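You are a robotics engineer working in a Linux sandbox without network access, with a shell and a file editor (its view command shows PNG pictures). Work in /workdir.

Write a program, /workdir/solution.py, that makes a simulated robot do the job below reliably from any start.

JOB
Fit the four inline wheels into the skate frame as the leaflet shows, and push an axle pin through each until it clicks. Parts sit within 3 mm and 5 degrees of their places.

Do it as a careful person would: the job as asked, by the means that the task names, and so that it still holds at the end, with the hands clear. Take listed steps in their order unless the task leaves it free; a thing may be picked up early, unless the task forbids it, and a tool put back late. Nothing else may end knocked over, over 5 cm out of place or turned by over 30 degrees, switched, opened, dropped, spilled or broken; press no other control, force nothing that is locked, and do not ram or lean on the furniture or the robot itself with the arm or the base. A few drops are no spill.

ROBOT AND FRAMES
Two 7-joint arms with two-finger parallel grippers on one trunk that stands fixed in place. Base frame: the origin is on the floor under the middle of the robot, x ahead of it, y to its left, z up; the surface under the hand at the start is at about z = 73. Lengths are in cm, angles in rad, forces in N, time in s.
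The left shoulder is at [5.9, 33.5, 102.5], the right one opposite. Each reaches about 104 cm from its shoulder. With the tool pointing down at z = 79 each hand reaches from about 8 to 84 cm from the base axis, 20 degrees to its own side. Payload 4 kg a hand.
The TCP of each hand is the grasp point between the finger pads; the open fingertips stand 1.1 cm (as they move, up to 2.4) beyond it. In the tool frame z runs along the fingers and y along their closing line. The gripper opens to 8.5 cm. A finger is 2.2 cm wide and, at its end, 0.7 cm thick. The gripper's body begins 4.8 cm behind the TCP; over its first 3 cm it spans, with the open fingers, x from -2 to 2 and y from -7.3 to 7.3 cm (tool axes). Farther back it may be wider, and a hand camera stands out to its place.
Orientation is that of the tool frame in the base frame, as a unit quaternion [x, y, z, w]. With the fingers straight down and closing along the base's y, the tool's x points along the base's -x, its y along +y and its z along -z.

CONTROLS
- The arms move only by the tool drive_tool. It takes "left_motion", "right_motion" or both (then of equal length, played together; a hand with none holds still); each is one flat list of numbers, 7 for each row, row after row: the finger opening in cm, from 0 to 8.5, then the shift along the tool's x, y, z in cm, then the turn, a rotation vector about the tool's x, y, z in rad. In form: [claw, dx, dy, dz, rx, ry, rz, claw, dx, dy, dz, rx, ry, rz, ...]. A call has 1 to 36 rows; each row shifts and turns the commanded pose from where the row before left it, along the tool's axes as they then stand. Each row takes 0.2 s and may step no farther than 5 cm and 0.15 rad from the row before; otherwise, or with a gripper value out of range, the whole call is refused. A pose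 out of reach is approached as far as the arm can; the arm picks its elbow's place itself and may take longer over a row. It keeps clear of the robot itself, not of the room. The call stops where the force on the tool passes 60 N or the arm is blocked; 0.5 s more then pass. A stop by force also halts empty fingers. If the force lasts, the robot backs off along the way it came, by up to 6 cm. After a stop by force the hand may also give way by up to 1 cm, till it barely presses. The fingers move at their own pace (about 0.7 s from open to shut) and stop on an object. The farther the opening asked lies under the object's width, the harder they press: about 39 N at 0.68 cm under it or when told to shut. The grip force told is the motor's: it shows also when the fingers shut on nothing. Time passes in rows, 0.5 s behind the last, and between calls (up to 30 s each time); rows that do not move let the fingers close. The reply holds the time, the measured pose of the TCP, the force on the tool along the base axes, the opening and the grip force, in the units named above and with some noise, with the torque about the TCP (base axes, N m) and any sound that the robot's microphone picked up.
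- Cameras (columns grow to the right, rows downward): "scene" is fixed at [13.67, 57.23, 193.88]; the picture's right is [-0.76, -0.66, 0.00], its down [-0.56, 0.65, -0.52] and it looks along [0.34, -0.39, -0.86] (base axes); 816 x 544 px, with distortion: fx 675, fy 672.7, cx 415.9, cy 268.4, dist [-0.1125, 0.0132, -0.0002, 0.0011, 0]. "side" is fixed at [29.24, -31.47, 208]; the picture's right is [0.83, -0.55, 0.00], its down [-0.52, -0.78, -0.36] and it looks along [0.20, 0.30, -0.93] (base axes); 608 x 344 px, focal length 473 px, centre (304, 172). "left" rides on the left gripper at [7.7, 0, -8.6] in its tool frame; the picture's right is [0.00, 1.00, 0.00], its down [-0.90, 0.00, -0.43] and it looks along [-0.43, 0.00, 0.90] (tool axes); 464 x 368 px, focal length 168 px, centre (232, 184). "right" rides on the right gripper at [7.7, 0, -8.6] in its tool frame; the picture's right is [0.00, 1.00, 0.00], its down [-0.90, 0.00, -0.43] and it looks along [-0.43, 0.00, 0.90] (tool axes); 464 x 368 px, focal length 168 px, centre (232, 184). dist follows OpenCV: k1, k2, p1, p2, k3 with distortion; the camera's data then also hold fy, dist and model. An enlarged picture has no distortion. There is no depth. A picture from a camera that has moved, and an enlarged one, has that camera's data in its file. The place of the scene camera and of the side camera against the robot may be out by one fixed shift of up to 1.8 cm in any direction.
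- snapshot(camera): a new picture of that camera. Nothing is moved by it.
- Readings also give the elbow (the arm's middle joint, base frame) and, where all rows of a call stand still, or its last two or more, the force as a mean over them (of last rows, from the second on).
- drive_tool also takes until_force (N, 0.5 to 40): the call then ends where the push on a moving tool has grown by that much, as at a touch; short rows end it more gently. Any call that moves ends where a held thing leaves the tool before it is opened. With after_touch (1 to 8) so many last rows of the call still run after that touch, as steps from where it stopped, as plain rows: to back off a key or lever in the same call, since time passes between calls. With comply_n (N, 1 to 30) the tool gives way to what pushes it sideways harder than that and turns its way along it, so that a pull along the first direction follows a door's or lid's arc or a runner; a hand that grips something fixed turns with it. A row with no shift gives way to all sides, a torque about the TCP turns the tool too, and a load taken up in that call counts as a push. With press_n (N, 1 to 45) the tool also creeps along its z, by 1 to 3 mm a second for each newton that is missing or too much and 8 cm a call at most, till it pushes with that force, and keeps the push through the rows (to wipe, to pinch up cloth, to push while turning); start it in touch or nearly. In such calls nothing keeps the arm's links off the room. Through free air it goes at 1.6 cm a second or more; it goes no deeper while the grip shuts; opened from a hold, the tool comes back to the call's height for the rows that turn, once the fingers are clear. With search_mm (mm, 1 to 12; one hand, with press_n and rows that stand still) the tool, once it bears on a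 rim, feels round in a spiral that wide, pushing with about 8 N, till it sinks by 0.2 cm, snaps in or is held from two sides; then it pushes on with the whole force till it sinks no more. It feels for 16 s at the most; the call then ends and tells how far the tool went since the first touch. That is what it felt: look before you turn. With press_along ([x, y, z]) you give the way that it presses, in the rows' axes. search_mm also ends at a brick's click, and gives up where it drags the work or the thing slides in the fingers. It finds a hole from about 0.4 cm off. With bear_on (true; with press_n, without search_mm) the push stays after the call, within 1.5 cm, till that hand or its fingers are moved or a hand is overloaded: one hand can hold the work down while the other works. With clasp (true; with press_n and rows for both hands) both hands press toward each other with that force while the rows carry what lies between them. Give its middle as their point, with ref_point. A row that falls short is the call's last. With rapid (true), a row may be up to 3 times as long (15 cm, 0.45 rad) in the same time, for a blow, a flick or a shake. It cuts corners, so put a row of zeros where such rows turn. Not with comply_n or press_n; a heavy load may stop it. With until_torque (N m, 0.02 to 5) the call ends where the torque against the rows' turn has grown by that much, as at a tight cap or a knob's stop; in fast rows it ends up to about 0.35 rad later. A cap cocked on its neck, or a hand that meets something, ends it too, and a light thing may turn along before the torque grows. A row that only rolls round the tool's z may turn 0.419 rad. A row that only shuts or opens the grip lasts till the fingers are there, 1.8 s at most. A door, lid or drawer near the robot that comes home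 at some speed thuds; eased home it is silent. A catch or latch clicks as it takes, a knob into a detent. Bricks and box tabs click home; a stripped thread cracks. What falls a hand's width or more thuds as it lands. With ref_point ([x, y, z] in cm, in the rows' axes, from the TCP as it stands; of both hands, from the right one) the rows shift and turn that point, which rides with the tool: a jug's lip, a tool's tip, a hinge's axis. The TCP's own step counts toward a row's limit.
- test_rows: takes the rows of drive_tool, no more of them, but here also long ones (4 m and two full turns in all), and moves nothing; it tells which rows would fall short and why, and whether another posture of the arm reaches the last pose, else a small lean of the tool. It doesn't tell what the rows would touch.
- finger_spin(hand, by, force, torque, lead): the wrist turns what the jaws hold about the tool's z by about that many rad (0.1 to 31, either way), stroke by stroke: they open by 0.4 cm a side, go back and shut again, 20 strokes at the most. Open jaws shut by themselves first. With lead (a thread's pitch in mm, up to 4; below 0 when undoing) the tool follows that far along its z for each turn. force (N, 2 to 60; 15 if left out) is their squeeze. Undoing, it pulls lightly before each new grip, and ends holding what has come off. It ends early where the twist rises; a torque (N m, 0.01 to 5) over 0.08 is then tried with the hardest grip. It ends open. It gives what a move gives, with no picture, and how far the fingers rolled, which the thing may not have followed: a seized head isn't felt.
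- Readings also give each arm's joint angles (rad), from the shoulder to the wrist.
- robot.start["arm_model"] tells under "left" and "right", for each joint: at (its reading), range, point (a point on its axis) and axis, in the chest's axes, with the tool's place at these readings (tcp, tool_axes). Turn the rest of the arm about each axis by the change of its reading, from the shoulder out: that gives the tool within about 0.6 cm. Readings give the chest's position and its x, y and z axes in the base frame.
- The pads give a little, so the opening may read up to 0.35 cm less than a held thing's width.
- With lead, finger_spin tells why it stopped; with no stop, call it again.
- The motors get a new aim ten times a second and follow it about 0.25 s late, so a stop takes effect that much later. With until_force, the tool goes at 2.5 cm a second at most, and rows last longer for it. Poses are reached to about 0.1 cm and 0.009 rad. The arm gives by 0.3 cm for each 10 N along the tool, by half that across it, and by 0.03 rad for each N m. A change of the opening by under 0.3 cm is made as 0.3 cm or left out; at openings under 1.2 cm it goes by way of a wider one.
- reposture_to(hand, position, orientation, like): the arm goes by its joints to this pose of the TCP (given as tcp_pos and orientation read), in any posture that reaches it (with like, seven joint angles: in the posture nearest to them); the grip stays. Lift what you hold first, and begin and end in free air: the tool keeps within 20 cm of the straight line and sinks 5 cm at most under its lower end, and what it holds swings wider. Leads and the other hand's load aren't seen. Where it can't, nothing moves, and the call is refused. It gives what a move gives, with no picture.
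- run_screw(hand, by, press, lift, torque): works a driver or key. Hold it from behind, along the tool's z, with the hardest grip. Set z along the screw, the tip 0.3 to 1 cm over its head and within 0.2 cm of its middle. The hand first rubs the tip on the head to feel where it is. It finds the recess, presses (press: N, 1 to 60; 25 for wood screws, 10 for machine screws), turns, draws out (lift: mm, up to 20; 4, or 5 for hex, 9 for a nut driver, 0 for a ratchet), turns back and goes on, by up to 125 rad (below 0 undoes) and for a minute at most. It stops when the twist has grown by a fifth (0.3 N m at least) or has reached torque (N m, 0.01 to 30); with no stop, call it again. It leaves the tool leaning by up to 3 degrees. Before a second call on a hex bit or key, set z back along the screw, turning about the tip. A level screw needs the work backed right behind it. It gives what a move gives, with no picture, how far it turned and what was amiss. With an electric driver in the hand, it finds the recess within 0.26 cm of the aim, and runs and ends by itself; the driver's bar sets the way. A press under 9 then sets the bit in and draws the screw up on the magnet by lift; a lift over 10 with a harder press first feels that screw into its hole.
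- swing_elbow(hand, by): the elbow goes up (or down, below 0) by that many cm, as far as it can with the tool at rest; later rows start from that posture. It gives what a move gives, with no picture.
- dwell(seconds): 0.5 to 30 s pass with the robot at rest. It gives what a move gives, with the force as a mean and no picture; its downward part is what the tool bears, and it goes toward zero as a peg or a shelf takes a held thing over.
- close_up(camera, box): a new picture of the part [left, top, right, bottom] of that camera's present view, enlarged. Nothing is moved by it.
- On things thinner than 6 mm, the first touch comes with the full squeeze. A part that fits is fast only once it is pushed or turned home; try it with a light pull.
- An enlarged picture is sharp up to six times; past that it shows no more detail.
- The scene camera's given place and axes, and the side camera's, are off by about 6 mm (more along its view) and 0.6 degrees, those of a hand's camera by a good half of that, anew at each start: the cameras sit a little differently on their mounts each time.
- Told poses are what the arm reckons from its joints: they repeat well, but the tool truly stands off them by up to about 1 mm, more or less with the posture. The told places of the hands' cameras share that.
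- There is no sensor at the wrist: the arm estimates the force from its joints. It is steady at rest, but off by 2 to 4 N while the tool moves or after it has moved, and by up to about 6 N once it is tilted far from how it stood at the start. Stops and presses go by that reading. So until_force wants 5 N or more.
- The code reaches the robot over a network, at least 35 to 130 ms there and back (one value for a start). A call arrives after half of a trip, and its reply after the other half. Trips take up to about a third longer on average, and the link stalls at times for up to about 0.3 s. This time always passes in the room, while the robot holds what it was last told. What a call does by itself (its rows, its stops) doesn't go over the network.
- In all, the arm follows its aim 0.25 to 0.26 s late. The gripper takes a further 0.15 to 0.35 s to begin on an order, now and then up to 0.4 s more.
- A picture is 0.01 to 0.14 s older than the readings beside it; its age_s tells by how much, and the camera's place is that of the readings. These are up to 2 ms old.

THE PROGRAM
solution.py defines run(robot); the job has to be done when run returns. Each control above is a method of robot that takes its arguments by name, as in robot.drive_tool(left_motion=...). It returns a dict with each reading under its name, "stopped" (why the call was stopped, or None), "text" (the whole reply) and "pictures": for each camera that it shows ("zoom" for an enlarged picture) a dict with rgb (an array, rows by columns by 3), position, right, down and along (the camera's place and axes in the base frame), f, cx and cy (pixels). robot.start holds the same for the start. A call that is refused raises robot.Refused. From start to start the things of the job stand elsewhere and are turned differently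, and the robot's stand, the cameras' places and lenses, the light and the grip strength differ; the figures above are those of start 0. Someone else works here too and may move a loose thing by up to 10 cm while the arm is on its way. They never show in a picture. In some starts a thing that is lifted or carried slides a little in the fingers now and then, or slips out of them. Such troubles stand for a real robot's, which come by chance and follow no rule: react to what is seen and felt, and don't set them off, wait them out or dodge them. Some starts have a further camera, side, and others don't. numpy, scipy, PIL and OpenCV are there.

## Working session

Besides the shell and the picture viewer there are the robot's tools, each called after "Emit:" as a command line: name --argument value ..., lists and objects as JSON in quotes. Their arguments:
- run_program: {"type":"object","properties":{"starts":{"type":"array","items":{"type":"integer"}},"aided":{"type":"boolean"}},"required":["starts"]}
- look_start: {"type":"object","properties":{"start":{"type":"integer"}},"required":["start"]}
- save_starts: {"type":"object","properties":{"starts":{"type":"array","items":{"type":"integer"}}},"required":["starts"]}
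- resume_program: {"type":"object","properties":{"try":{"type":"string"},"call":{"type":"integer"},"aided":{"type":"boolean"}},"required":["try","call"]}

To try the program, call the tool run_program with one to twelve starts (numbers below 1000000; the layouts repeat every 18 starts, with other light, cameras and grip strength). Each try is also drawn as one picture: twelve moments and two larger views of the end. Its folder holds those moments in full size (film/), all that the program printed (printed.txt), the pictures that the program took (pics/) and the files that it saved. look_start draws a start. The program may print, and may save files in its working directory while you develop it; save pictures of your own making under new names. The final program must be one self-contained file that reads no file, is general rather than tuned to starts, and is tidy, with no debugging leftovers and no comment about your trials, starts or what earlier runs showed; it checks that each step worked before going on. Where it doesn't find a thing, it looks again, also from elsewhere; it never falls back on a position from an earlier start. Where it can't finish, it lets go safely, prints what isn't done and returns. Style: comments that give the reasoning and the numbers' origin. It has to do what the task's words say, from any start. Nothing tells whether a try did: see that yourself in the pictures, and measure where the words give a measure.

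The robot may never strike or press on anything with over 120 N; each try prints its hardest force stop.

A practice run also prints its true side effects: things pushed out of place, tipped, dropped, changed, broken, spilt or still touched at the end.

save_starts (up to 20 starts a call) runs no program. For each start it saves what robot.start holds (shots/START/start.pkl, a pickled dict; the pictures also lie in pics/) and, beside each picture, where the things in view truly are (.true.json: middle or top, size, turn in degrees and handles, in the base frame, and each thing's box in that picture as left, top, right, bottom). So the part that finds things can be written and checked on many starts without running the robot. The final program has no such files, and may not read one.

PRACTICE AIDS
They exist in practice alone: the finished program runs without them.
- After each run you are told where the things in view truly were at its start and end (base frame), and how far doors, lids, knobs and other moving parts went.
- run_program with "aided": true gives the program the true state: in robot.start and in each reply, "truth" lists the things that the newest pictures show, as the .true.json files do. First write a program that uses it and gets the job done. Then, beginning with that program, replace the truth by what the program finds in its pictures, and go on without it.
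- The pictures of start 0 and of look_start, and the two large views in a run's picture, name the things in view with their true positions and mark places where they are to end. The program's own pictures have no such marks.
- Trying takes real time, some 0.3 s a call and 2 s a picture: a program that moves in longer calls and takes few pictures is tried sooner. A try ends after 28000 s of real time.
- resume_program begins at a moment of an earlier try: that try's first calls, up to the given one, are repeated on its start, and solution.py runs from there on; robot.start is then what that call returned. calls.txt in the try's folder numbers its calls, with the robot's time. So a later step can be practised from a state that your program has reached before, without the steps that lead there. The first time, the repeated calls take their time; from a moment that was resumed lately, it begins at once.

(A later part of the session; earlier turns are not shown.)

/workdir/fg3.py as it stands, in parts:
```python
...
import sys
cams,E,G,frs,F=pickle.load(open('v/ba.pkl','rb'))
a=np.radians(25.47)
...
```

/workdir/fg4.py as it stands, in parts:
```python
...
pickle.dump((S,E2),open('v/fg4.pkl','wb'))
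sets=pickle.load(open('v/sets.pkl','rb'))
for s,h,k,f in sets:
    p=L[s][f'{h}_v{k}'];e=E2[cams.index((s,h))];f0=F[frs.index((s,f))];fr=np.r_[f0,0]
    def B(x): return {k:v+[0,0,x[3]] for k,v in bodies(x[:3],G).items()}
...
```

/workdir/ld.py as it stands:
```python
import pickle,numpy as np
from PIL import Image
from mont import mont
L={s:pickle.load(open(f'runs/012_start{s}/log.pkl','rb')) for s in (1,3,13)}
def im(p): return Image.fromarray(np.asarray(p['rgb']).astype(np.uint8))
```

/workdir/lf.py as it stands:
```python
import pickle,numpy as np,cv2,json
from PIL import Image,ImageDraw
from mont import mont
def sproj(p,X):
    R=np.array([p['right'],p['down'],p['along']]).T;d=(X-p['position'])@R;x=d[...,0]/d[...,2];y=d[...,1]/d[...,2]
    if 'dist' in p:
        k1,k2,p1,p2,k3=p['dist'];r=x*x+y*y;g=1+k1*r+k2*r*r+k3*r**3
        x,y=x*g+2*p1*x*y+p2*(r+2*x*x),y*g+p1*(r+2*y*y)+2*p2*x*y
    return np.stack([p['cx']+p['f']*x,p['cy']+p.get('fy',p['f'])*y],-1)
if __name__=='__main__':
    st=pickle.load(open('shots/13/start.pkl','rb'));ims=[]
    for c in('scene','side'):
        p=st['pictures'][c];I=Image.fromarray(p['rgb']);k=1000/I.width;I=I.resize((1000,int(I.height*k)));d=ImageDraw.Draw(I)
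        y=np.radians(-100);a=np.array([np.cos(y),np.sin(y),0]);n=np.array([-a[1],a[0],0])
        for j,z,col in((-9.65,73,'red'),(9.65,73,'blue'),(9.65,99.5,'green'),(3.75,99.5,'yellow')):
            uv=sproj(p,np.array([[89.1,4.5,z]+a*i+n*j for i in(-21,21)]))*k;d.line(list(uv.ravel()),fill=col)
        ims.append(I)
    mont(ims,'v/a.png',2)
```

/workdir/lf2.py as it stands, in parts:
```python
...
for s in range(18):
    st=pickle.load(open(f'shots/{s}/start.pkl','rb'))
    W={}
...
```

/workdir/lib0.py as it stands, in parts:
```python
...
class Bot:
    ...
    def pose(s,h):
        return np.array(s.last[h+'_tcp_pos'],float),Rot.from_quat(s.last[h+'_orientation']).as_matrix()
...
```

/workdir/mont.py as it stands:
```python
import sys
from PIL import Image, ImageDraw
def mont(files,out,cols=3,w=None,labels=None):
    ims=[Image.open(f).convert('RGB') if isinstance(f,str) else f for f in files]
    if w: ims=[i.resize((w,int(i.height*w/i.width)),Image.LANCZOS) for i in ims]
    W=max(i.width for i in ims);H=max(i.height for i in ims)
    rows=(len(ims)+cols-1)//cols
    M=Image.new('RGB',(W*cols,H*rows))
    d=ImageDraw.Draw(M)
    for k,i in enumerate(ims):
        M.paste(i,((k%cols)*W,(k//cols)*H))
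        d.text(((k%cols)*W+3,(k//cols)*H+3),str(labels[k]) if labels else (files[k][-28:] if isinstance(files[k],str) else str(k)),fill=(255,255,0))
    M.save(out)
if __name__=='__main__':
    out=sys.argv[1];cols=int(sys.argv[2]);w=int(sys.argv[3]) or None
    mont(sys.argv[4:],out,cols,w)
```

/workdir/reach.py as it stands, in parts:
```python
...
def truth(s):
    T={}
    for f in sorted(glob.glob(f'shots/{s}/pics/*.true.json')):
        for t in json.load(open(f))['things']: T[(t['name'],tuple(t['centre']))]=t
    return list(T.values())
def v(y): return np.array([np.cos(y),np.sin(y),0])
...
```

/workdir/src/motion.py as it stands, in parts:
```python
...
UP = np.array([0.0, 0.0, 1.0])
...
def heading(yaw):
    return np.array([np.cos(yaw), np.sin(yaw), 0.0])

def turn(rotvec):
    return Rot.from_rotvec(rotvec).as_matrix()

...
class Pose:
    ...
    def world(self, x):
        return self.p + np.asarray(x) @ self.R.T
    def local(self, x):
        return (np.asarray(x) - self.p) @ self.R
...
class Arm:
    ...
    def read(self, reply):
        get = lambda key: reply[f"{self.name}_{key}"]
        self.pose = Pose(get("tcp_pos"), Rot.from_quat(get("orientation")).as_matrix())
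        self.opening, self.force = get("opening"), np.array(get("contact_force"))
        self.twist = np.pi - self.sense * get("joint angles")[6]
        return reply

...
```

Emit:
run_program --starts '[12]' --aided true

```text
start 12: the program ran to its end; ended at 36 s after 24 calls; force stops 0; side effects: none; picture: runs/014_start12/film.png
truly, at the start (base frame, cm): skate frame middle [72.0, -5.5, 77.4], turned 75.0 degrees; orange inline wheel middle [70.7, 26.7, 77.4], turned -88.0 degrees; teal inline wheel middle [61.1, 26.4, 77.4], turned -88.0 degrees; teal inline wheel middle [71.0, 16.3, 77.4], turned -88.0 degrees; orange inline wheel middle [61.4, 16.0, 77.4], turned -88.0 degrees; axle pin middle [65.9, -30.6, 75.3], turned -105.0 degrees; axle pin middle [64.7, -35.3, 75.3], turned -105.0 degrees; axle pin middle [63.5, -39.9, 75.3], turned -105.0 degrees; axle pin middle [62.3, -44.6, 75.3], turned -105.0 degrees; axle pin board middle [63.0, -37.3, 74.2], turned -105.0 degrees; skate wheel board middle [66.0, 21.3, 74.1], turned -88.0 degrees
truly, at the end (base frame, cm): skate frame middle [64.7, -5.3, 77.4], turned 115.0 degrees; orange inline wheel middle [70.7, 26.7, 77.4], turned -88.0 degrees; teal inline wheel middle [61.1, 26.4, 77.4], turned -88.0 degrees; teal inline wheel middle [71.0, 16.3, 77.4], turned -88.0 degrees; orange inline wheel middle [61.4, 16.0, 77.4], turned -88.0 degrees; axle pin middle [65.9, -30.6, 75.3], turned -105.0 degrees; axle pin middle [64.7, -35.3, 75.3], turned -105.0 degrees; axle pin middle [63.5, -39.9, 75.3], turned -105.0 degrees; axle pin middle [62.3, -44.6, 75.3], turned -105.0 degrees; skate wheel board middle [66.0, 21.3, 74.1], turned -88.0 degrees; skate leaflet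 middle [99.1, -11.8, 86.3], turned -108.0 degrees; axle pin board middle [63.0, -37.3, 74.2], turned -105.0 degrees
1.0 -1.0 0.6845926535897933 (np.float64(58.721158878210154), np.float64(1.4645937723784495), np.float64(0.5723592866539393)) 0.5075926535897932 (np.float64(54.82613582046669), np.float64(1.2513711437335115), np.float64(0.07691954693686633))
left t 4.0 [ 35.  50. 102.] spins [1.2] err [-0.04  0.02  0.  ] [-0.001  0.004  0.003] twist 0.65 [45.15  1.2   0.68] F [ 1.3 -0.8  0.8] open 8.53 None
right t 12.1 [72.  -5.5 91. ] spins [4.45] err [-0.04 -0.03  0.02] [ 0.001  0.004 -0.001] twist 4.08 [71.54  1.5   4.1 ] F [-0.3  0.5 -2.1] open 6.05 None
right t 14.3 [72.  -5.5 81. ] spins [0.] err [-0.02 -0.04  0.03] [ 0.002  0.003 -0.005] twist 4.09 [69.48  1.24  4.13] F [ 0.2 -0.5 -1.5] open 6.05 None
right t 17.0 [72.  -5.5 81. ] spins [0.] err [-0.01 -0.05  0.02] [0.004 0.003 0.005] twist 4.1 [69.52  1.24  4.14] F [ 0.4 -1.  -0.9] open 3.27 None
[1.1, -0.8, -1.6] [0.45, 0.45, 0.5]
right t 21.4 [72.  -5.5 82.5] spins [0.] err [-0.3  -0.18 -1.46] [-0.006  0.009  0.001] twist 4.09 [69.46  1.25  4.13] F [  0.2   1.3 -12.6] open 3.27 None
[0.5, 1.1, -12.9] [0.26, 0.05, 0.08]
    [('skate fr', [71.7, -5.6, 77.4], 75.0, 0)]
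right t 28.1 [65.  -5.5 82.5] spins [0.7] err [-0.53 -0.09 -1.45] [-0.007  0.017  0.002] twist 4.72 [65.85  1.2   4.83] F [-4.4 -4.  -0.7] open 3.27 stopped in row 18 (right hand): the arm was blocked; the commanded pose is now the measured one
    [('skate fr', [64.3, -5.5, 77.4], 115.0, 0)]
right t 30.4 [65.  -5.5 81. ] spins [-0.] err [-0.17  0.07  0.02] [-0.003  0.007  0.001] twist 4.72 [65.93  1.19  4.83] F [-6.8 -3.8 -0.6] open 3.27 None
    [('skate fr', [64.7, -5.3, 77.4], 115.0, 0)]
right t 33.6 [65.  -5.5 81. ] spins [0.] err [-0.18  0.06  0.02] [-0.001  0.003  0.001] twist 4.72 [65.78  1.19  4.83] F [ 0.5  0.2 -1. ] open 6.05 None
right t 35.4 [65.  -5.5 93. ] spins [0.] err [0.07 0.   0.07] [-0.001  0.003  0.001] twist 4.71 [68.71  1.48  4.79] F [ 0.9  0.4 -1.6] open 6.05 None
    [('skate fr', [64.7, -5.3, 77.4], 115.0, 0)]
```

```bash
cd /workdir
ls runs/004_start9 runs/003_start9 runs/009_start9 runs/011_start9| tr '\n' ' '
```

```text
runs/003_start9: a0.pkl a0.png a1.pkl a1.png a10.pkl a10.png a2.pkl a2.png a3.pkl a3.png a4.pkl a4.png a5.pkl a5.png a6.pkl a6.png a7.pkl a7.png a8.pkl a8.png a9.pkl a9.png b0.pkl b0.png b1.pkl b1.png b2.pkl b2.png b3.pkl b3.png c0.pkl c0.png c1.pkl c1.png c2.pkl c2.png c3.pkl c3.png calls.txt d0.pkl d0.png d1.pkl d1.png d2.pkl d2.png film film.png pics printed.txt solution.py  runs/004_start9: calls.txt film film.png p0a.pkl p0a.png p0b.pkl p0b.png p0c.pkl p0c.png p0d.pkl p0d.png p0e.pkl p0e.png p0f.pkl p0f.png p0g.pkl p0g.png p1a.pkl p1a.png p1b.pkl p1b.png p1c.pkl p1c.png p1d.pkl p1d.png p1e.pkl p1e.png p1f.pkl p1f.png p1g.pkl p1g.png pics printed.txt solution.py w0a.pkl w0a.png w0b.pkl w0b.png w0c.pkl w0c.png w1a.pkl w1a.png w1b.pkl w1b.png w1c.pkl w1c.png w2a.pkl w2a.png w2b.pkl w2b.png w2c.pkl w2c.png w3a.pkl w3a.png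 w3b.pkl w3b.png w3c.pkl w3c.png  runs/009_start9: calls.txt film film.png pe.pkl pe.png pf.pkl pf.png pics printed.txt solution.py  runs/011_start9: a.pkl a.png c.pkl c.png calls.txt e.pkl e.png film film.png l0.pkl l0.png l1.pkl l1.png l2.pkl l2.png l3.pkl l3.png l4.pkl l4.png l5.pkl l5.png l6.pkl l6.png pics printed.txt solution.py 
```

```bash
cd /workdir && python3 mont.py v/a.png 4 464 runs/004_start9/p0{a,b,c,d,e}.png runs/004_start9/w0{a,b,c}.png runs/004_start9/w3{b,c}.png runs/003_start9/c{1,2}.png
```

```text
(no output)
```

View /workdir/v/a.png

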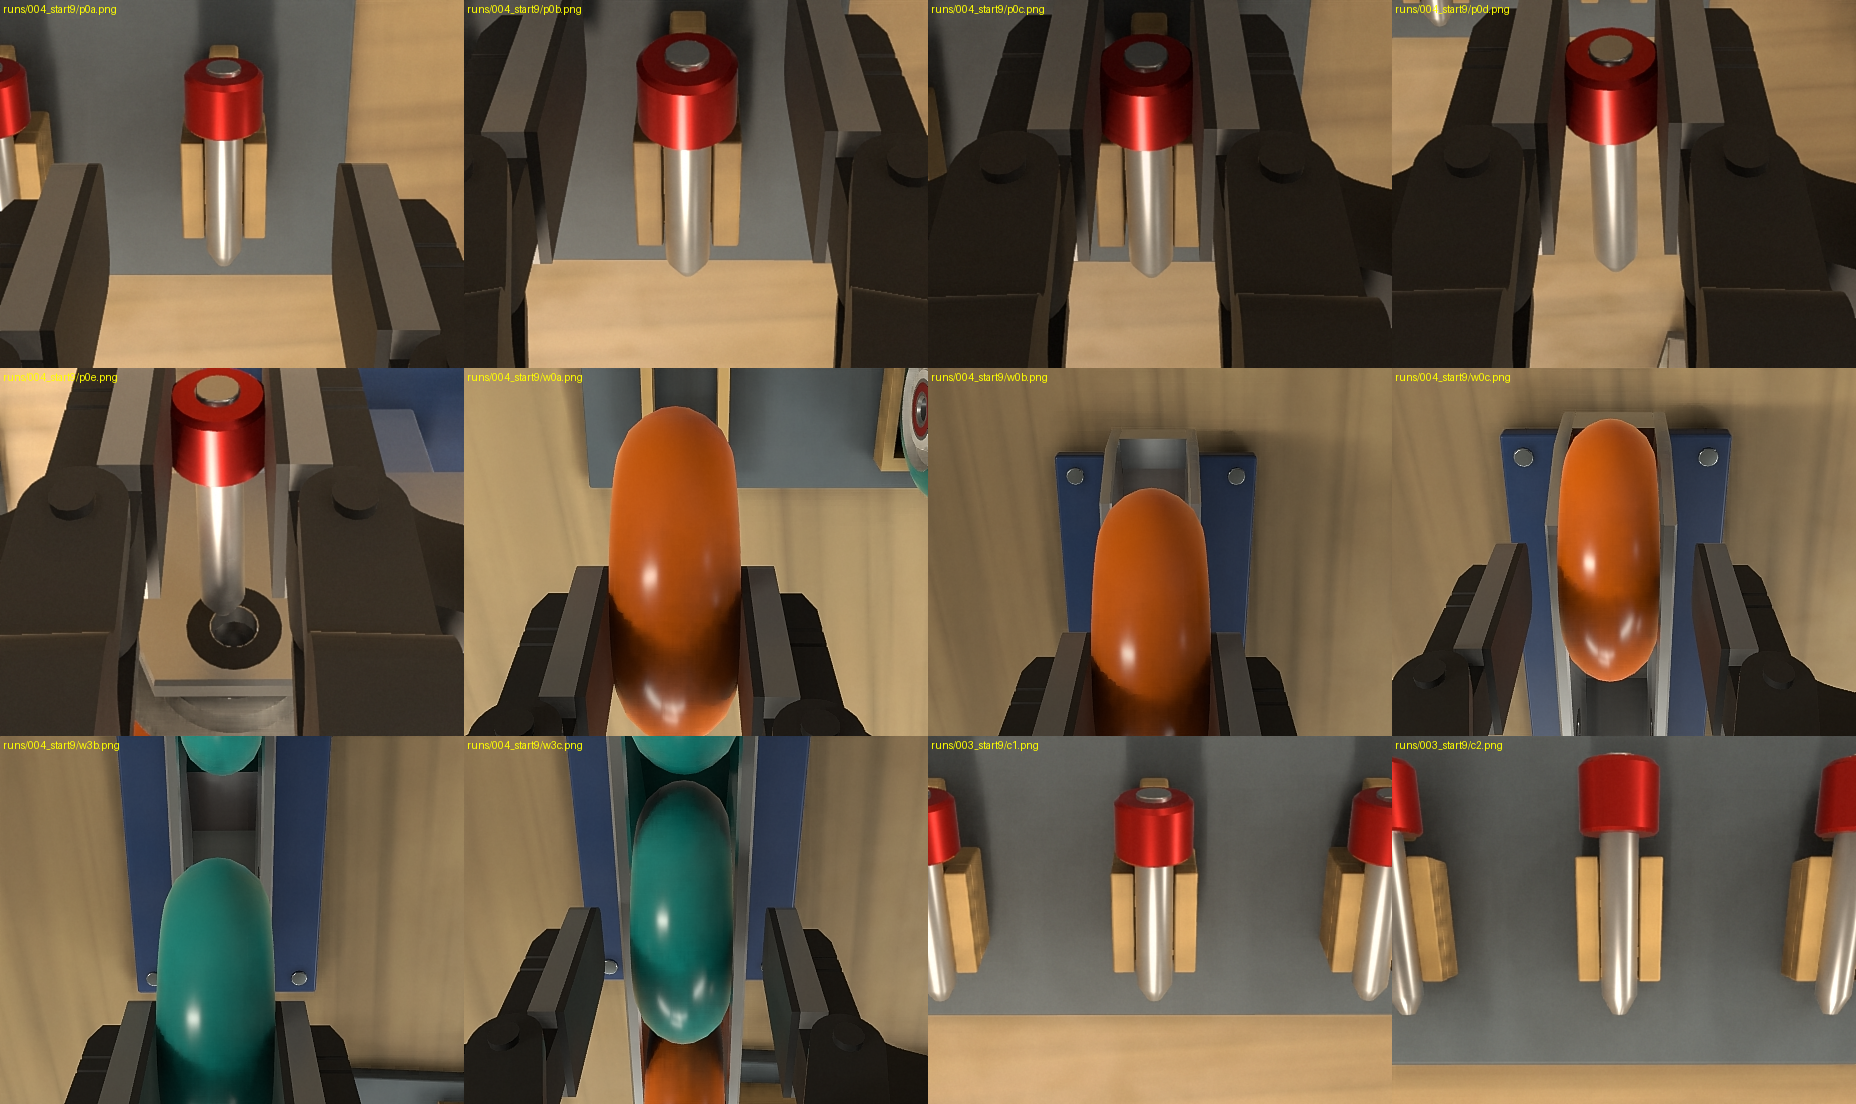

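```bash
cd /workdir && cat > col.py <<'EOF'
import pickle,numpy as np,cv2,json,glob
from lf import sproj
from reach import truth,v
from PIL import Image
rows={}
for s in range(18):
    st=pickle.load(open(f'shots/{s}/start.pkl','rb'));T=truth(s)
    for c,p in st['pictures'].items():
        a=p['rgb'].astype(np.float32);hsv=cv2.cvtColor(a/255,cv2.COLOR_RGB2HSV);H,W=a.shape[:2]
        h=(hsv[...,0]+60)%360-60
        def patch(X,r):
            d=np.linalg.norm(X-p['position']);uv=sproj(p,X);k=int(r*p['f']/d)+1
            if (X-p['position'])@p['along']<5 or not(k<uv[0]<W-k and k<uv[1]<H-k) or (c in('left','right') and uv[1]>205): return None
            return (slice(int(uv[1])-k,int(uv[1])+k),slice(int(uv[0])-k,int(uv[0])+k))
        for t in T:
            X=np.array(t['centre']);n=t['name'].split()[0]
            if t['name']=='axle pin': X=X-1.7*v(np.radians(t['yaw']+90));sl=patch(X,2.5);sel=lambda h,s,v:(abs(h)<14)&(s>.45)&(v>.15);n='red'
            elif n=='orange': sl=patch(X,3.5);sel=lambda h,s,v:(abs(h-20)<14)&(s>.62)
            elif n=='teal': sl=patch(X,3.5);sel=lambda h,s,v:(abs(h-175)<25)&(s>.35)
            elif t['name']=='skate frame': sl=patch(X,10);sel=lambda h,s,v:(abs(h-225)<25)&(s>.3);n='blue'
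            elif t['name']=='skate wheel board': sl=patch(X,7);sel=lambda h,s,v:(abs(h-200)<60)&(s<.4)&(v<.6);n='board'
            else: continue
            if sl is None: continue
            m=sel(h[sl],hsv[sl][...,1],hsv[sl][...,2])
            if m.sum()>8: rows.setdefault(n,[]).append([np.median(x[sl][m]) for x in(h,hsv[...,1],hsv[...,2])]+[s])
        m=(abs(h-32)<14)&(hsv[...,1]>.2)&(hsv[...,1]<.65)&(hsv[...,2]>.3)
        rows.setdefault('wood',[]).append([np.median(x[m]) for x in(h,hsv[...,1],hsv[...,2])]+[s])
        rows.setdefault('wood99',[]).append([np.percentile(h[m],2),np.percentile(hsv[...,1][m],98),0,s])
for n,r in rows.items():
    r=np.array(r);print(n,len(r),'hue',np.round(np.percentile(r[:,0],[0,10,50,90,100])),'sat',np.round(np.percentile(r[:,1],[0,10,50,90,100]),2),'val',np.round(np.percentile(r[:,2],[0,10,50,90,100]),2))
EOF
python3 col.py
```

```text
blue 59 hue [217. 218. 220. 222. 224.] sat [0.36 0.4  0.49 0.55 0.61] val [0.19 0.26 0.33 0.39 0.45]
orange 112 hue [20. 22. 23. 25. 27.] sat [0.73 0.77 0.82 0.86 0.88] val [0.57 0.65 0.79 0.93 0.98]
teal 114 hue [165. 169. 172. 178. 183.] sat [0.53 0.59 0.64 0.69 0.74] val [0.35 0.42 0.51 0.6  0.72]
red 234 hue [ 0.  2.  4.  5. 11.] sat [0.57 0.63 0.73 0.81 0.88] val [0.29 0.37 0.46 0.56 0.71]
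board 58 hue [150. 154. 190. 205. 240.] sat [0.02 0.03 0.07 0.24 0.3 ] val [0.23 0.27 0.33 0.4  0.51]
wood 72 hue [27. 31. 35. 39. 45.] sat [0.23 0.29 0.38 0.42 0.44] val [0.5  0.56 0.69 0.79 0.93]
wood99 72 hue [19. 24. 30. 35. 37.] sat [0.35 0.43 0.5  0.55 0.64] val [0. 0. 0. 0. 0.]
```

```bash
cd /workdir && cat > src/vision.py <<'EOF'
import cv2
from scipy import ndimage

TABLE = 73.0
HOLE_Z, HOLE_PITCH, WALL, WALL_TOP, RING = 80.6, 7.5, 1.65, 81.7, 0.86
PLATE_TOP = 73.8
WHEEL_R, WHEEL_HALF = 3.5, 1.2
MOUNT = Pose([7.69, 0.0, -8.6], np.array([[0, 1, 0], [-0.9028, 0, -0.4301], [-0.4301, 0, 0.9028]]).T)
COLOURS = {"blue": (210, 245, 0.3), "teal": (150, 200, 0.38), "orange": (12, 34, 0.66), "red": (-20, 12, 0.45),
           "wood": (22, 48, 0.2)}


class View:
    def __init__(self, picture, pose=None, gains=1.0):
        rgb = np.float32(picture["rgb"] * gains)
        self.f, self.centre = picture["f"], np.array([picture["cx"], picture["cy"]])
        if "dist" in picture:
            lens = lambda fy: np.array([[self.f, 0, picture["cx"]], [0, fy, picture["cy"]], [0, 0, 1]])
            rgb = cv2.undistort(rgb, lens(picture["fy"]), np.array(picture["dist"]), None, lens(self.f))
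        self.rgb = cv2.GaussianBlur(rgb, (0, 0), 0.6)
        self.size = np.array(rgb.shape[1::-1])
        self.pose = pose or Pose(picture["position"], np.array([picture[k] for k in ("right", "down", "along")]).T)
        self.masks = {}

    def project(self, points):
        d = self.pose.local(points)
        return self.centre + self.f * d[..., :2] / np.maximum(d[..., 2:], 1.0)

    def on_level(self, uv, z):
        rays = np.c_[(uv - self.centre) / self.f, np.ones(len(uv))] @ self.pose.R.T
        return self.pose.p + rays * ((z - self.pose.p[2]) / np.minimum(rays[:, 2:], -0.05))

    def inside(self, uv, margin=0):
        return ((uv > margin) & (uv < self.size - margin)).all(-1)

    def mask(self, colour):
        if colour not in self.masks:
            low, high, least = COLOURS[colour]
            hue, saturation, value = cv2.split(cv2.cvtColor(self.rgb, cv2.COLOR_RGB2HSV))
            self.masks[colour] = np.float32(((hue - low) % 360 < high - low) & (saturation > least) & (value > 30))
        return self.masks[colour]

    def white_balance(self):
        wood = np.median(self.rgb[self.mask("wood") > 0], axis=0)
        return np.array([175.0, 147.0, 108.0]) / wood


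def sample(image, uv):
    uv = np.float32(uv - 0.5).reshape(-1, uv.shape[-2], 2) 
    return cv2.remap(image, uv, None, cv2.INTER_LINEAR, borderMode=cv2.BORDER_REPLICATE)


def lathe(profile, count=40):
    angle = np.arange(count) * 2 * np.pi / count
    return np.array([[x, r * np.cos(a), r * np.sin(a)] for x, r in profile for a in angle])


def box(x, y, z):
    return np.array(list(itertools.product(x, y, z)), float)


def outline(uv, count):
    first = cv2.convexHull(np.float32(uv), returnPoints=False)[:, 0]
    second = np.roll(first, -1)
    side = uv[second] - uv[first]
    length = np.linalg.norm(side, axis=1) + 1e-9
    spot = (np.arange(count) + 0.5) / count * length.sum()
    k = np.searchsorted(np.cumsum(length), spot)
    share = ((np.cumsum(length)[k] - spot) / length[k])[:, None]
    normals = side[k, ::-1] * [1, -1] / length[k, None]
    return (lambda p: p[first[k]] * share + p[second[k]] * (1 - share)), normals


def find_edges(view, uv, normals, colour, reach):
    t = np.arange(-reach - 3, reach + 3.1, 0.5)
    line = uv[:, None] + t[:, None] * normals[:, None]
    aside = normals[:, None, ::-1] * [1, -1]
    profile = sum(sample(view.rgb, line + k * aside) for k in (-1, 0, 1)) / 3
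    slope = 2 * ndimage.gaussian_filter1d(profile, 1.2, axis=1, order=1, mode="nearest")
    strength = np.maximum(slope.mean(2), 0) if colour == "dark" else np.sqrt((slope ** 2).mean(2))
    score = strength * np.exp(-0.5 * (t / (reach + 1)) ** 2)
    if colour in COLOURS:
        within = sample(view.mask(colour), line)
        score *= np.roll(within, 6, 1) - np.roll(within, -6, 1) > 0.5
    score *= (strength >= np.roll(strength, 1, 1)) & (strength > np.roll(strength, -1, 1)) & (abs(t) <= reach)
    k = np.clip(score.argmax(1), 1, len(t) - 2)
    a, b, c = (strength[np.arange(len(k)), k + j] for j in (-1, 0, 1))
    return t[k] + 0.25 * (a - c) / np.minimum(a - 2 * b + c, -1e-9), score.max(1) > 2.5


def fit(views, bodies, start, spread, capture):
    start, spread = np.array(start, float), np.array(spread, float)
    x = start.copy()
    for reach_cm in [*np.geomspace(capture, 0.1, 6), 0.1]:
        rows, errors, weights, total, hits = [], [], [], 0, 0
        for view in views:
            variants = [bodies(view, x + d) for d in [0 * x, *np.diag(spread * 1e-3)]]
            for (points, colour, count, shown), *moved in zip(*variants):
                pick, normals = outline(view.project(points), count)
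                uv = view.project(pick(points))
                use = view.inside(uv, 3) & shown(pick(points))
                scale = view.f / np.linalg.norm(points.mean(0) - view.pose.p)
                reach = np.ceil(max(2, reach_cm * scale))
                offset, found = find_edges(view, uv, normals, colour, reach)
                change = np.array([((view.project(pick(m[0])) - uv) * normals).sum(1) for m in moved]).T * 1e3
                rows.append(change[use & found])
                errors.append(offset[use & found])
                weights.append(np.full((use & found).sum(), reach / 3))
                total += use.sum()
                hits += (use & found & (abs(offset) < max(1.5, 0.06 * scale))).sum()
        J, e, width = np.concatenate(rows), np.concatenate(errors), np.concatenate(weights)
        step = np.zeros(len(x))
        for _ in range(8):
            w = 1 / (1 + ((e - J @ step) / width) ** 2) / np.maximum(width, 1.5) ** 2
            step = np.linalg.solve(J.T * w @ J + np.eye(len(x)), J.T * w @ e + (start - x) / spread)
        x += step * spread
    return x, hits / max(total, 40)


def everywhere(points):
    return np.ones(len(points), bool)


def fingertip(opening):
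    return 1.1 + np.sqrt(5.749 ** 2 - (opening / 2 - 0.57) ** 2) - 4.4


def pad(opening, side):
    tip, arc = fingertip(opening), np.linspace(0, np.pi / 2, 8)
    face = [(k * (0.6 + 0.5 * np.cos(a)), tip - 0.5 + 0.5 * np.sin(a)) for k in (-1, 1) for a in arc]
    face += [(-1.1, tip - 3.75), (1.1, tip - 3.75)]
    return np.array([[x, side * (opening / 2 + y), z] for x, z in face for y in (0, 0.65)])


def mount_at(x):
    return Pose(MOUNT.world(x[:3]), MOUNT.R @ turn(x[3:]))


def calibrate(shots):
    views = {View(picture, MOUNT): opening for picture, opening in shots}

    def bodies(view, x):
        true, tip = mount_at(x), fingertip(views[view])

        def against_room(points):
            px, _, pz = true.world(MOUNT.local(points)).T
            return (pz > tip - 1) | ((px < -1) & (pz > tip - 3.5))
        return [(MOUNT.world(true.local(pad(views[view], side))), "dark", 120, against_room) for side in (-1, 1)]
    x, support = fit(list(views), bodies, np.zeros(6), [0.3] * 3 + [0.006] * 3, 0.8)
    return x, support
EOF
cat > t_cal.py <<'EOF'
exec(open('src/motion.py').read());exec(open('src/vision.py').read())
from ld import L
import pickle,time
for s in (1,3,13):
  for h in('left','right'):
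    ref=None
    for ks in(('fb','fl','fr','o6.0','o4.5','o2.4','o1.6'),('f',),('fb',),('fl','fr'),('fb','o1.6'),('fl','fr','o2.4')):
        t=time.time();x,sup=calibrate([(L[s][h+'_'+k],L[s][h+'_'+k].get('open',8.5)) for k in ks])
        m=mount_at(x)
        if ref is None: ref=m
        P=np.array([[0,0,1.4],[-5,0,1.4],[7,0,15],[0,12,12]])
        print(s,h,ks[:3],np.round(x[:3],3),np.round(np.degrees(x[3:]),2),round(sup,2),np.round(np.linalg.norm(m.world(ref.local(P))-P,axis=1),3),round(time.time()-t,2))
X=[]
for s in range(18):
    st=pickle.load(open(f'shots/{s}/start.pkl','rb'))
    for h in('left','right'):
        x,sup=calibrate([(st['pictures'][h],st[h+'_opening'])]);X.append(np.r_[x[:3],np.degrees(x[3:]),sup])
X=np.array(X);print(X.mean(0).round(3),X.std(0).round(3),np.sort(X[:,6]).round(2))
EOF
python3 t_cal.py
```

```text
1 left ('fb', 'fl', 'fr') [ 0.038 -0.003  0.364] [ 0.43  0.29 -0.15] 1.0 [0.    0.001 0.001 0.001] 0.21
1 left ('f',) [ 0.095 -0.063  0.433] [ 0.12  0.07 -0.03] 1.0 [0.055 0.036 0.134 0.152] 0.02
1 left ('fb',) [ 0.075 -0.046  0.412] [ 0.19  0.14 -0.08] 1.0 [0.038 0.025 0.099 0.108] 0.02
1 left ('fl', 'fr') [ 0.06  -0.04   0.395] [ 0.22  0.2  -0.12] 1.0 [0.022 0.016 0.079 0.075] 0.06
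1 left ('fb', 'o1.6') [ 0.053 -0.036  0.401] [ 0.26  0.23 -0.12] 1.0 [0.029 0.019 0.074 0.069] 0.05
1 left ('fl', 'fr', 'o2.4') [ 0.046 -0.018  0.377] [ 0.35  0.25 -0.14] 1.0 [0.01  0.007 0.032 0.03 ] 0.1
1 right ('fb', 'fl', 'fr') [-0.167  0.097 -0.246] [-0.17 -0.26  0.26] 1.0 [0.    0.001 0.001 0.001] 0.19
1 right ('f',) [-0.223  0.111 -0.183] [-0.04 -0.06  0.16] 1.0 [0.07  0.082 0.055 0.063] 0.02
1 right ('fb',) [-0.201  0.111 -0.21 ] [-0.08 -0.13  0.21] 1.0 [0.041 0.049 0.032 0.036] 0.02
1 right ('fl', 'fr') [-0.176  0.094 -0.225] [-0.18 -0.22  0.26] 1.0 [0.02  0.02  0.024 0.015] 0.07
1 right ('fb', 'o1.6') [-0.182  0.104 -0.22 ] [-0.15 -0.2   0.23] 1.0 [0.027 0.029 0.023 0.017] 0.06
1 right ('fl', 'fr', 'o2.4') [-0.175  0.102 -0.239] [-0.15 -0.22  0.25] 1.0 [0.008 0.01  0.007 0.008] 0.11
3 left ('fb', 'fl', 'fr') [-0.005  0.103 -0.183] [0.27 0.1  0.08] 1.0 [0.    0.001 0.001 0.001] 0.23
3 left ('f',) [ 0.008  0.056 -0.077] [0.04 0.03 0.08] 1.0 [0.096 0.08  0.149 0.133] 0.02
3 left ('fb',) [-0.001  0.072 -0.14 ] [0.12 0.08 0.07] 1.0 [0.037 0.027 0.074 0.059] 0.03
3 left ('fl', 'fr') [-0.002  0.076 -0.183] [0.11 0.09 0.08] 1.0 [0.009 0.022 0.04  0.032] 0.08
3 left ('fb', 'o1.6') [-0.004  0.075 -0.142] [0.13 0.09 0.07] 1.0 [0.035 0.026 0.069 0.053] 0.06
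3 left ('fl', 'fr', 'o2.4') [-0.005  0.09  -0.187] [0.2  0.09 0.08] 1.0 [0.007 0.013 0.016 0.013] 0.11
3 right ('fb', 'fl', 'fr') [ 0.041 -0.109 -0.019] [0.13 0.28 0.13] 1.0 [0.    0.001 0.001 0.001] 0.22
3 right ('f',) [ 0.08  -0.124  0.021] [0.07 0.09 0.15] 0.98 [0.038 0.035 0.059 0.089] 0.02
3 right ('fb',) [ 0.067 -0.123  0.009] [0.06 0.17 0.16] 0.98 [0.025 0.021 0.041 0.058] 0.03
3 right ('fl', 'fr') [ 0.063 -0.117 -0.011] [0.08 0.19 0.15] 0.98 [0.007 0.007 0.021 0.035] 0.07
3 right ('fb', 'o1.6') [ 0.053 -0.121 -0.001] [0.08 0.23 0.15] 0.99 [0.016 0.013 0.029 0.033] 0.06
3 right ('fl', 'fr', 'o2.4') [ 0.049 -0.11  -0.017] [0.12 0.25 0.14] 0.99 [0.003 0.003 0.006 0.012] 0.11
13 left ('fb', 'fl', 'fr') [-0.14  -0.19  -0.398] [-0.14  0.22  0.13] 1.0 [0.    0.001 0.001 0.001] 0.21
13 left ('f',) [-0.107 -0.165 -0.348] [0.04 0.07 0.13] 1.0 [0.061 0.077 0.055 0.093] 0.03
13 left ('fb',) [-0.115 -0.161 -0.394] [0.03 0.11 0.14] 1.0 [0.015 0.031 0.046 0.044] 0.02
13 left ('fl', 'fr') [-0.125 -0.177 -0.414] [-0.07  0.16  0.14] 1.0 [0.013 0.008 0.029 0.014] 0.07
13 left ('fb', 'o1.6') [-0.123 -0.177 -0.389] [-0.07  0.15  0.15] 1.0 [0.013 0.019 0.013 0.025] 0.05
13 left ('fl', 'fr', 'o2.4') [-0.134 -0.183 -0.41 ] [-0.11  0.19  0.13] 1.0 [0.01  0.008 0.018 0.009] 0.1
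13 right ('fb', 'fl', 'fr') [ 0.225 -0.064 -0.089] [-0.12 -0.08  0.06] 1.0 [0.    0.001 0.001 0.001] 0.2
13 right ('f',) [ 0.184 -0.047 -0.035] [ 0.02  0.04 -0.  ] 0.98 [0.065 0.076 0.049 0.056] 0.02
13 right ('fb',) [ 0.202 -0.042 -0.077] [ 0.02 -0.    0.02] 1.0 [0.021 0.032 0.03  0.039] 0.02
13 right ('fl', 'fr') [ 0.217 -0.062 -0.101] [-0.12 -0.05  0.04] 0.99 [0.011 0.011 0.011 0.018] 0.07
13 right ('fb', 'o1.6') [ 0.214 -0.051 -0.077] [-0.05 -0.04  0.05] 1.0 [0.016 0.022 0.013 0.016] 0.05
13 right ('fl', 'fr', 'o2.4') [ 0.221 -0.06  -0.101] [-0.1  -0.06  0.05] 1.0 [0.011 0.009 0.015 0.017] 0.09
[ 0.044 -0.035  0.042  0.048  0.019  0.017  0.951] [0.173 0.178 0.33  0.057 0.067 0.102 0.047] [0.81 0.88 0.88 0.88 0.89 0.91 0.91 0.91 0.92 0.92 0.92 0.93 0.93 0.93
 0.94 0.94 0.95 0.95 0.95 0.96 0.96 0.98 0.99 0.99 0.99 0.99 1.   1.
 1.   1.   1.   1.   1.   1.   1.   1.  ]
```

```bash
cd /workdir && python3 - <<'EOF'
s=open('src/vision.py').read()
s=s.replace("[*np.geomspace(capture, 0.1, 6), 0.1]","[*np.geomspace(capture, 0.06, 7), 0.06]").replace("max(2, reach_cm * scale)","max(2.5, reach_cm * scale)").replace("/ np.maximum(width, 1.5) ** 2","/ width ** 2 * 2")
open('src/vision.py','w').write(s)
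EOF
cat > t_shape.py <<'EOF'
exec(open('src/motion.py').read());exec(open('src/vision.py').read())
from ld import L
import pickle,time
from PIL import Image,ImageDraw
from mont import mont
def corrected(p,x):
    v=View(p);v.pose=Pose(v.pose.world(x[:3]),v.pose.R@turn(x[3:]));return v
def clear_of(view,*solids):
    m=np.zeros(view.size[::-1],np.float32)
    for s in solids:
        h=cv2.convexHull(np.int32(view.project(s).clip(-5000,5000)));cv2.fillConvexPoly(m,h,1);cv2.polylines(m,[h],True,1,8)
    return lambda pts: sample(m,view.project(pts))[0]<.5
def draw(view,bodies,x,k=2):
    I=Image.fromarray(np.uint8(view.rgb.clip(0,255)));I=I.resize((I.width*k,I.height*k),Image.BICUBIC);d=ImageDraw.Draw(I)
    for pts,c,n,shown in bodies(view,x):
        pick,nn=outline(view.project(pts),n);P=pick(pts)
        for (u,v),s in zip(view.project(P)*k,shown(P)): d.ellipse([u-1,v-1,u+1,v+1],fill=(0,255,0) if s else(255,0,255))
    return I
if __name__=='__main__':
  sets=pickle.load(open('v/sets.pkl','rb'));cams,E,G,frs,F=pickle.load(open('v/ba.pkl','rb'))
  for s,h in cams:
    c,_=calibrate([(L[s][h+'_'+k],L[s][h+'_'+k].get('open',8.5)) for k in('fl','fr','o2.4')])
    for f in {f for s_,h_,k,f in sets if (s_,h_)==(s,h)}:
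        V=[corrected(L[s][f'{h}_v{k}'],c) for s_,h_,k,f_ in sets if (s_,h_,f_)==(s,h,f)]
        def bodies(view,x):
            P=Pose([x[0],x[1],0],turn(UP*x[2]));pl,pw,pt,pb,wo,zh,ro,pitch=x[3:]
            eye=P.local(view.pose.p);B=[(P.world(box([-pl,pl],[-pw,pw],[pb,pt])),'blue',160,clear_of(view,P.world(box([-13.8,13.8],[-1.7,1.7],[75.5,81.7]))))]
            if abs(eye[1])-1.65>.3*(eye[2]-80.6):
                for k in range(4): B.append((P.world(lathe([(0,ro)])[:,[1,0,2]]+[(k-1.5)*pitch,np.sign(eye[1])*wo,zh]),'dark',24,everywhere))
            return B
        t=time.time();x,sup=fit(V,bodies,[*F[frs.index((s,f))],12,4.5,73.8,73.3,1.65,80.6,.86,7.5],[1,1,.1]+[.3]*8,.5)
        print(s,h,np.round(x[:2],2),round(np.degrees(x[2]),2),np.round(x[3:],3),round(sup,2),round(time.time()-t,1))
  mont([draw(v,bodies,x) for v in V[:6]],'v/a.png',3,640)
EOF
python3 t_shape.py
```

```text
1 left [53.82  4.17] -40.88 [12.     4.487 73.895 73.385  1.668 80.724  0.858  7.482] 0.95 0.6
1 right [53.97  4.27] -40.87 [12.006  4.489 73.786 73.235  1.669 80.62   0.853  7.492] 0.89 0.4
3 left [57.29  4.32] 135.8 [12.02   4.489 73.759 73.104  1.649 80.537  0.843  7.53 ] 0.9 0.5
3 right [55.28 -0.3 ] 133.84 [12.015  4.485 73.805 73.383  1.635 80.617  0.86   7.496] 0.87 0.5
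13 left [54.6  -7.23] -52.33 [12.007  4.482 73.872 73.358  1.65  80.705  0.849  7.505] 0.9 0.5
13 right [54.46 -7.24] -52.43 [11.988  4.487 73.815 73.25   1.658 80.616  0.847  7.511] 0.87 0.3
```

```bash
cd /workdir && cat > t_shape2.py <<'EOF'
from t_shape import *
def ldv(n): return View(pickle.load(open(n+'.pkl','rb')))
def axes(yaw,el): return Rot.from_euler('ZY',[yaw,-el]).as_matrix()
def wheelpts(r0,a,b):
    t=np.linspace(-np.pi/2,np.pi/2,15)
    return lathe(zip(1.2*np.sign(t)*abs(np.sin(t))**a,r0+(3.5-r0)*abs(np.cos(t))**b))
ims=[]
for n,col in(('w0a','orange'),('w0c','orange'),('w3c','teal'),('w1a','orange'),('w2a','teal'),('w3a','teal')):
    v=ldv('runs/004_start9/'+n);m=v.mask(col);k,lab,st,cen=cv2.connectedComponentsWithStats(np.uint8(m));j=1+st[1:,4].argmax()
    ray=v.pose.R@np.r_[(cen[j]-v.centre)/v.f,1];c=v.pose.p+ray*v.f*2.4/st[j,2];yaw=np.arctan2(v.pose.R[1,0],v.pose.R[0,0])
    B=lambda view,x:[(Pose(x[:3],axes(x[3],x[4])).world(wheelpts(*x[5:])),col,200,everywhere)]
    x,sup=fit([v],B,[*c,yaw,0,2.1,1,1],[2,2,2,.05,.02,.3,.3,.3],1.);print(n,np.round(x,3),round(sup,2));ims.append(draw(v,B,x))
mont(ims,'v/a.png',3,640)
def pinB(view,x):
    P=Pose(x[:3],axes(x[3],x[4]));l,cl,cr,fl,rs,L,cone,rt=x[5:]
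    head=P.world(lathe([(0,.8-fl),(-fl,.8),(-l+cl,.8),(-l,.8-cr)]));sh=P.world(lathe([(0,rs),(L-cone,rs),(L,rt)]))
    return [(head,'red',80,everywhere),(sh,'any',80,clear_of(view,head))]
ims=[]
for n in('004_start9/p0a','004_start9/p0b','004_start9/p0d','003_start9/c1','003_start9/c2','004_start9/p1b'):
    v=ldv('runs/'+n);m=v.mask('red');m=cv2.morphologyEx(m,cv2.MORPH_CLOSE,np.ones((3,15)));k,lab,st,cen=cv2.connectedComponentsWithStats(np.uint8(m));j=1+st[1:,4].argmax()
    ray=v.pose.R@np.r_[(cen[j]-v.centre)/v.f,1];c=v.pose.p+ray*v.f*1.6/st[j,2];d=v.pose.R[:,1];yaw=np.arctan2(d[1],d[0])
    x,sup=fit([v],pinB,[*(c+.6*heading(yaw)),yaw,0,1.2,.15,.15,.03,.4,3.4,.55,.135],[1,1,1,.05,.002]+[.1]*8,.4);print(n,np.round(x,3),round(sup,2));ims.append(draw(v,pinB,x))
mont(ims,'v/b.png',3,640)
EOF
python3 t_shape2.py
```

```text
w0a [ 6.0949e+01  4.2497e+01  8.7857e+01  3.0210e+00 -1.6000e-02  2.2860e+00
  1.1830e+00  9.2500e-01] 0.83
w0c [61.212 -1.366 80.797  3.08  -0.     2.25   1.131  0.949] 0.92
w3c [6.2008e+01 1.1722e+01 8.2348e+01 3.0530e+00 5.6000e-02 2.0140e+00
 2.2600e-01 1.0070e+00] 0.23
w1a [ 5.0185e+01  3.3347e+01  8.7853e+01  3.0250e+00 -7.0000e-03  2.3260e+00
  1.1550e+00  1.0180e+00] 0.82
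w2a [ 5.1416e+01  4.3624e+01  8.7964e+01  3.0180e+00 -1.6000e-02  2.2130e+00
  1.1310e+00  1.0890e+00] 0.57
w3a [5.9582e+01 3.2200e+01 8.7883e+01 3.0280e+00 1.0000e-02 2.2410e+00
 1.0110e+00 1.1200e+00] 0.61
004_start9/p0a [ 5.7853e+01 -1.0755e+01  7.5293e+01 -7.5000e-02 -0.0000e+00  1.1810e+00
  1.1700e-01  1.1200e-01  1.4000e-02  4.5000e-01  3.3050e+00  5.4700e-01
  1.3000e-02] 0.94
004_start9/p0b [ 5.7826e+01 -1.0718e+01  7.5424e+01 -7.5000e-02  0.0000e+00  1.1980e+00
  1.1500e-01  9.6000e-02  7.4000e-02  4.5000e-01  3.4720e+00  4.9300e-01
  1.6900e-01] 0.99
004_start9/p0d [ 5.8387e+01 -1.0839e+01  8.2588e+01 -7.2000e-02  0.0000e+00  1.2580e+00
  2.1300e-01  2.3000e-02  1.0000e-03  6.1000e-02  3.4850e+00  5.9900e-01
  7.0000e-02] 0.89
003_start9/c1 [ 5.7543e+01 -1.5500e+01  7.5285e+01 -7.7000e-02  0.0000e+00  1.2090e+00
  1.2800e-01  1.2600e-01  3.4000e-02  4.5300e-01  3.4250e+00  6.0400e-01
  1.2000e-02] 0.9
003_start9/c2 [ 5.7336e+01 -1.5512e+01  7.5033e+01 -7.4000e-02 -0.0000e+00  1.0800e+00
  1.0100e-01  1.0500e-01 -9.0000e-03  4.5900e-01  3.4730e+00  4.7000e-01
  1.2600e-01] 0.87
004_start9/p1b [ 57.451 -15.472  75.461  -0.082   0.      1.191   0.112   0.088   0.08
   0.452   3.476   0.486   0.151] 0.97
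```

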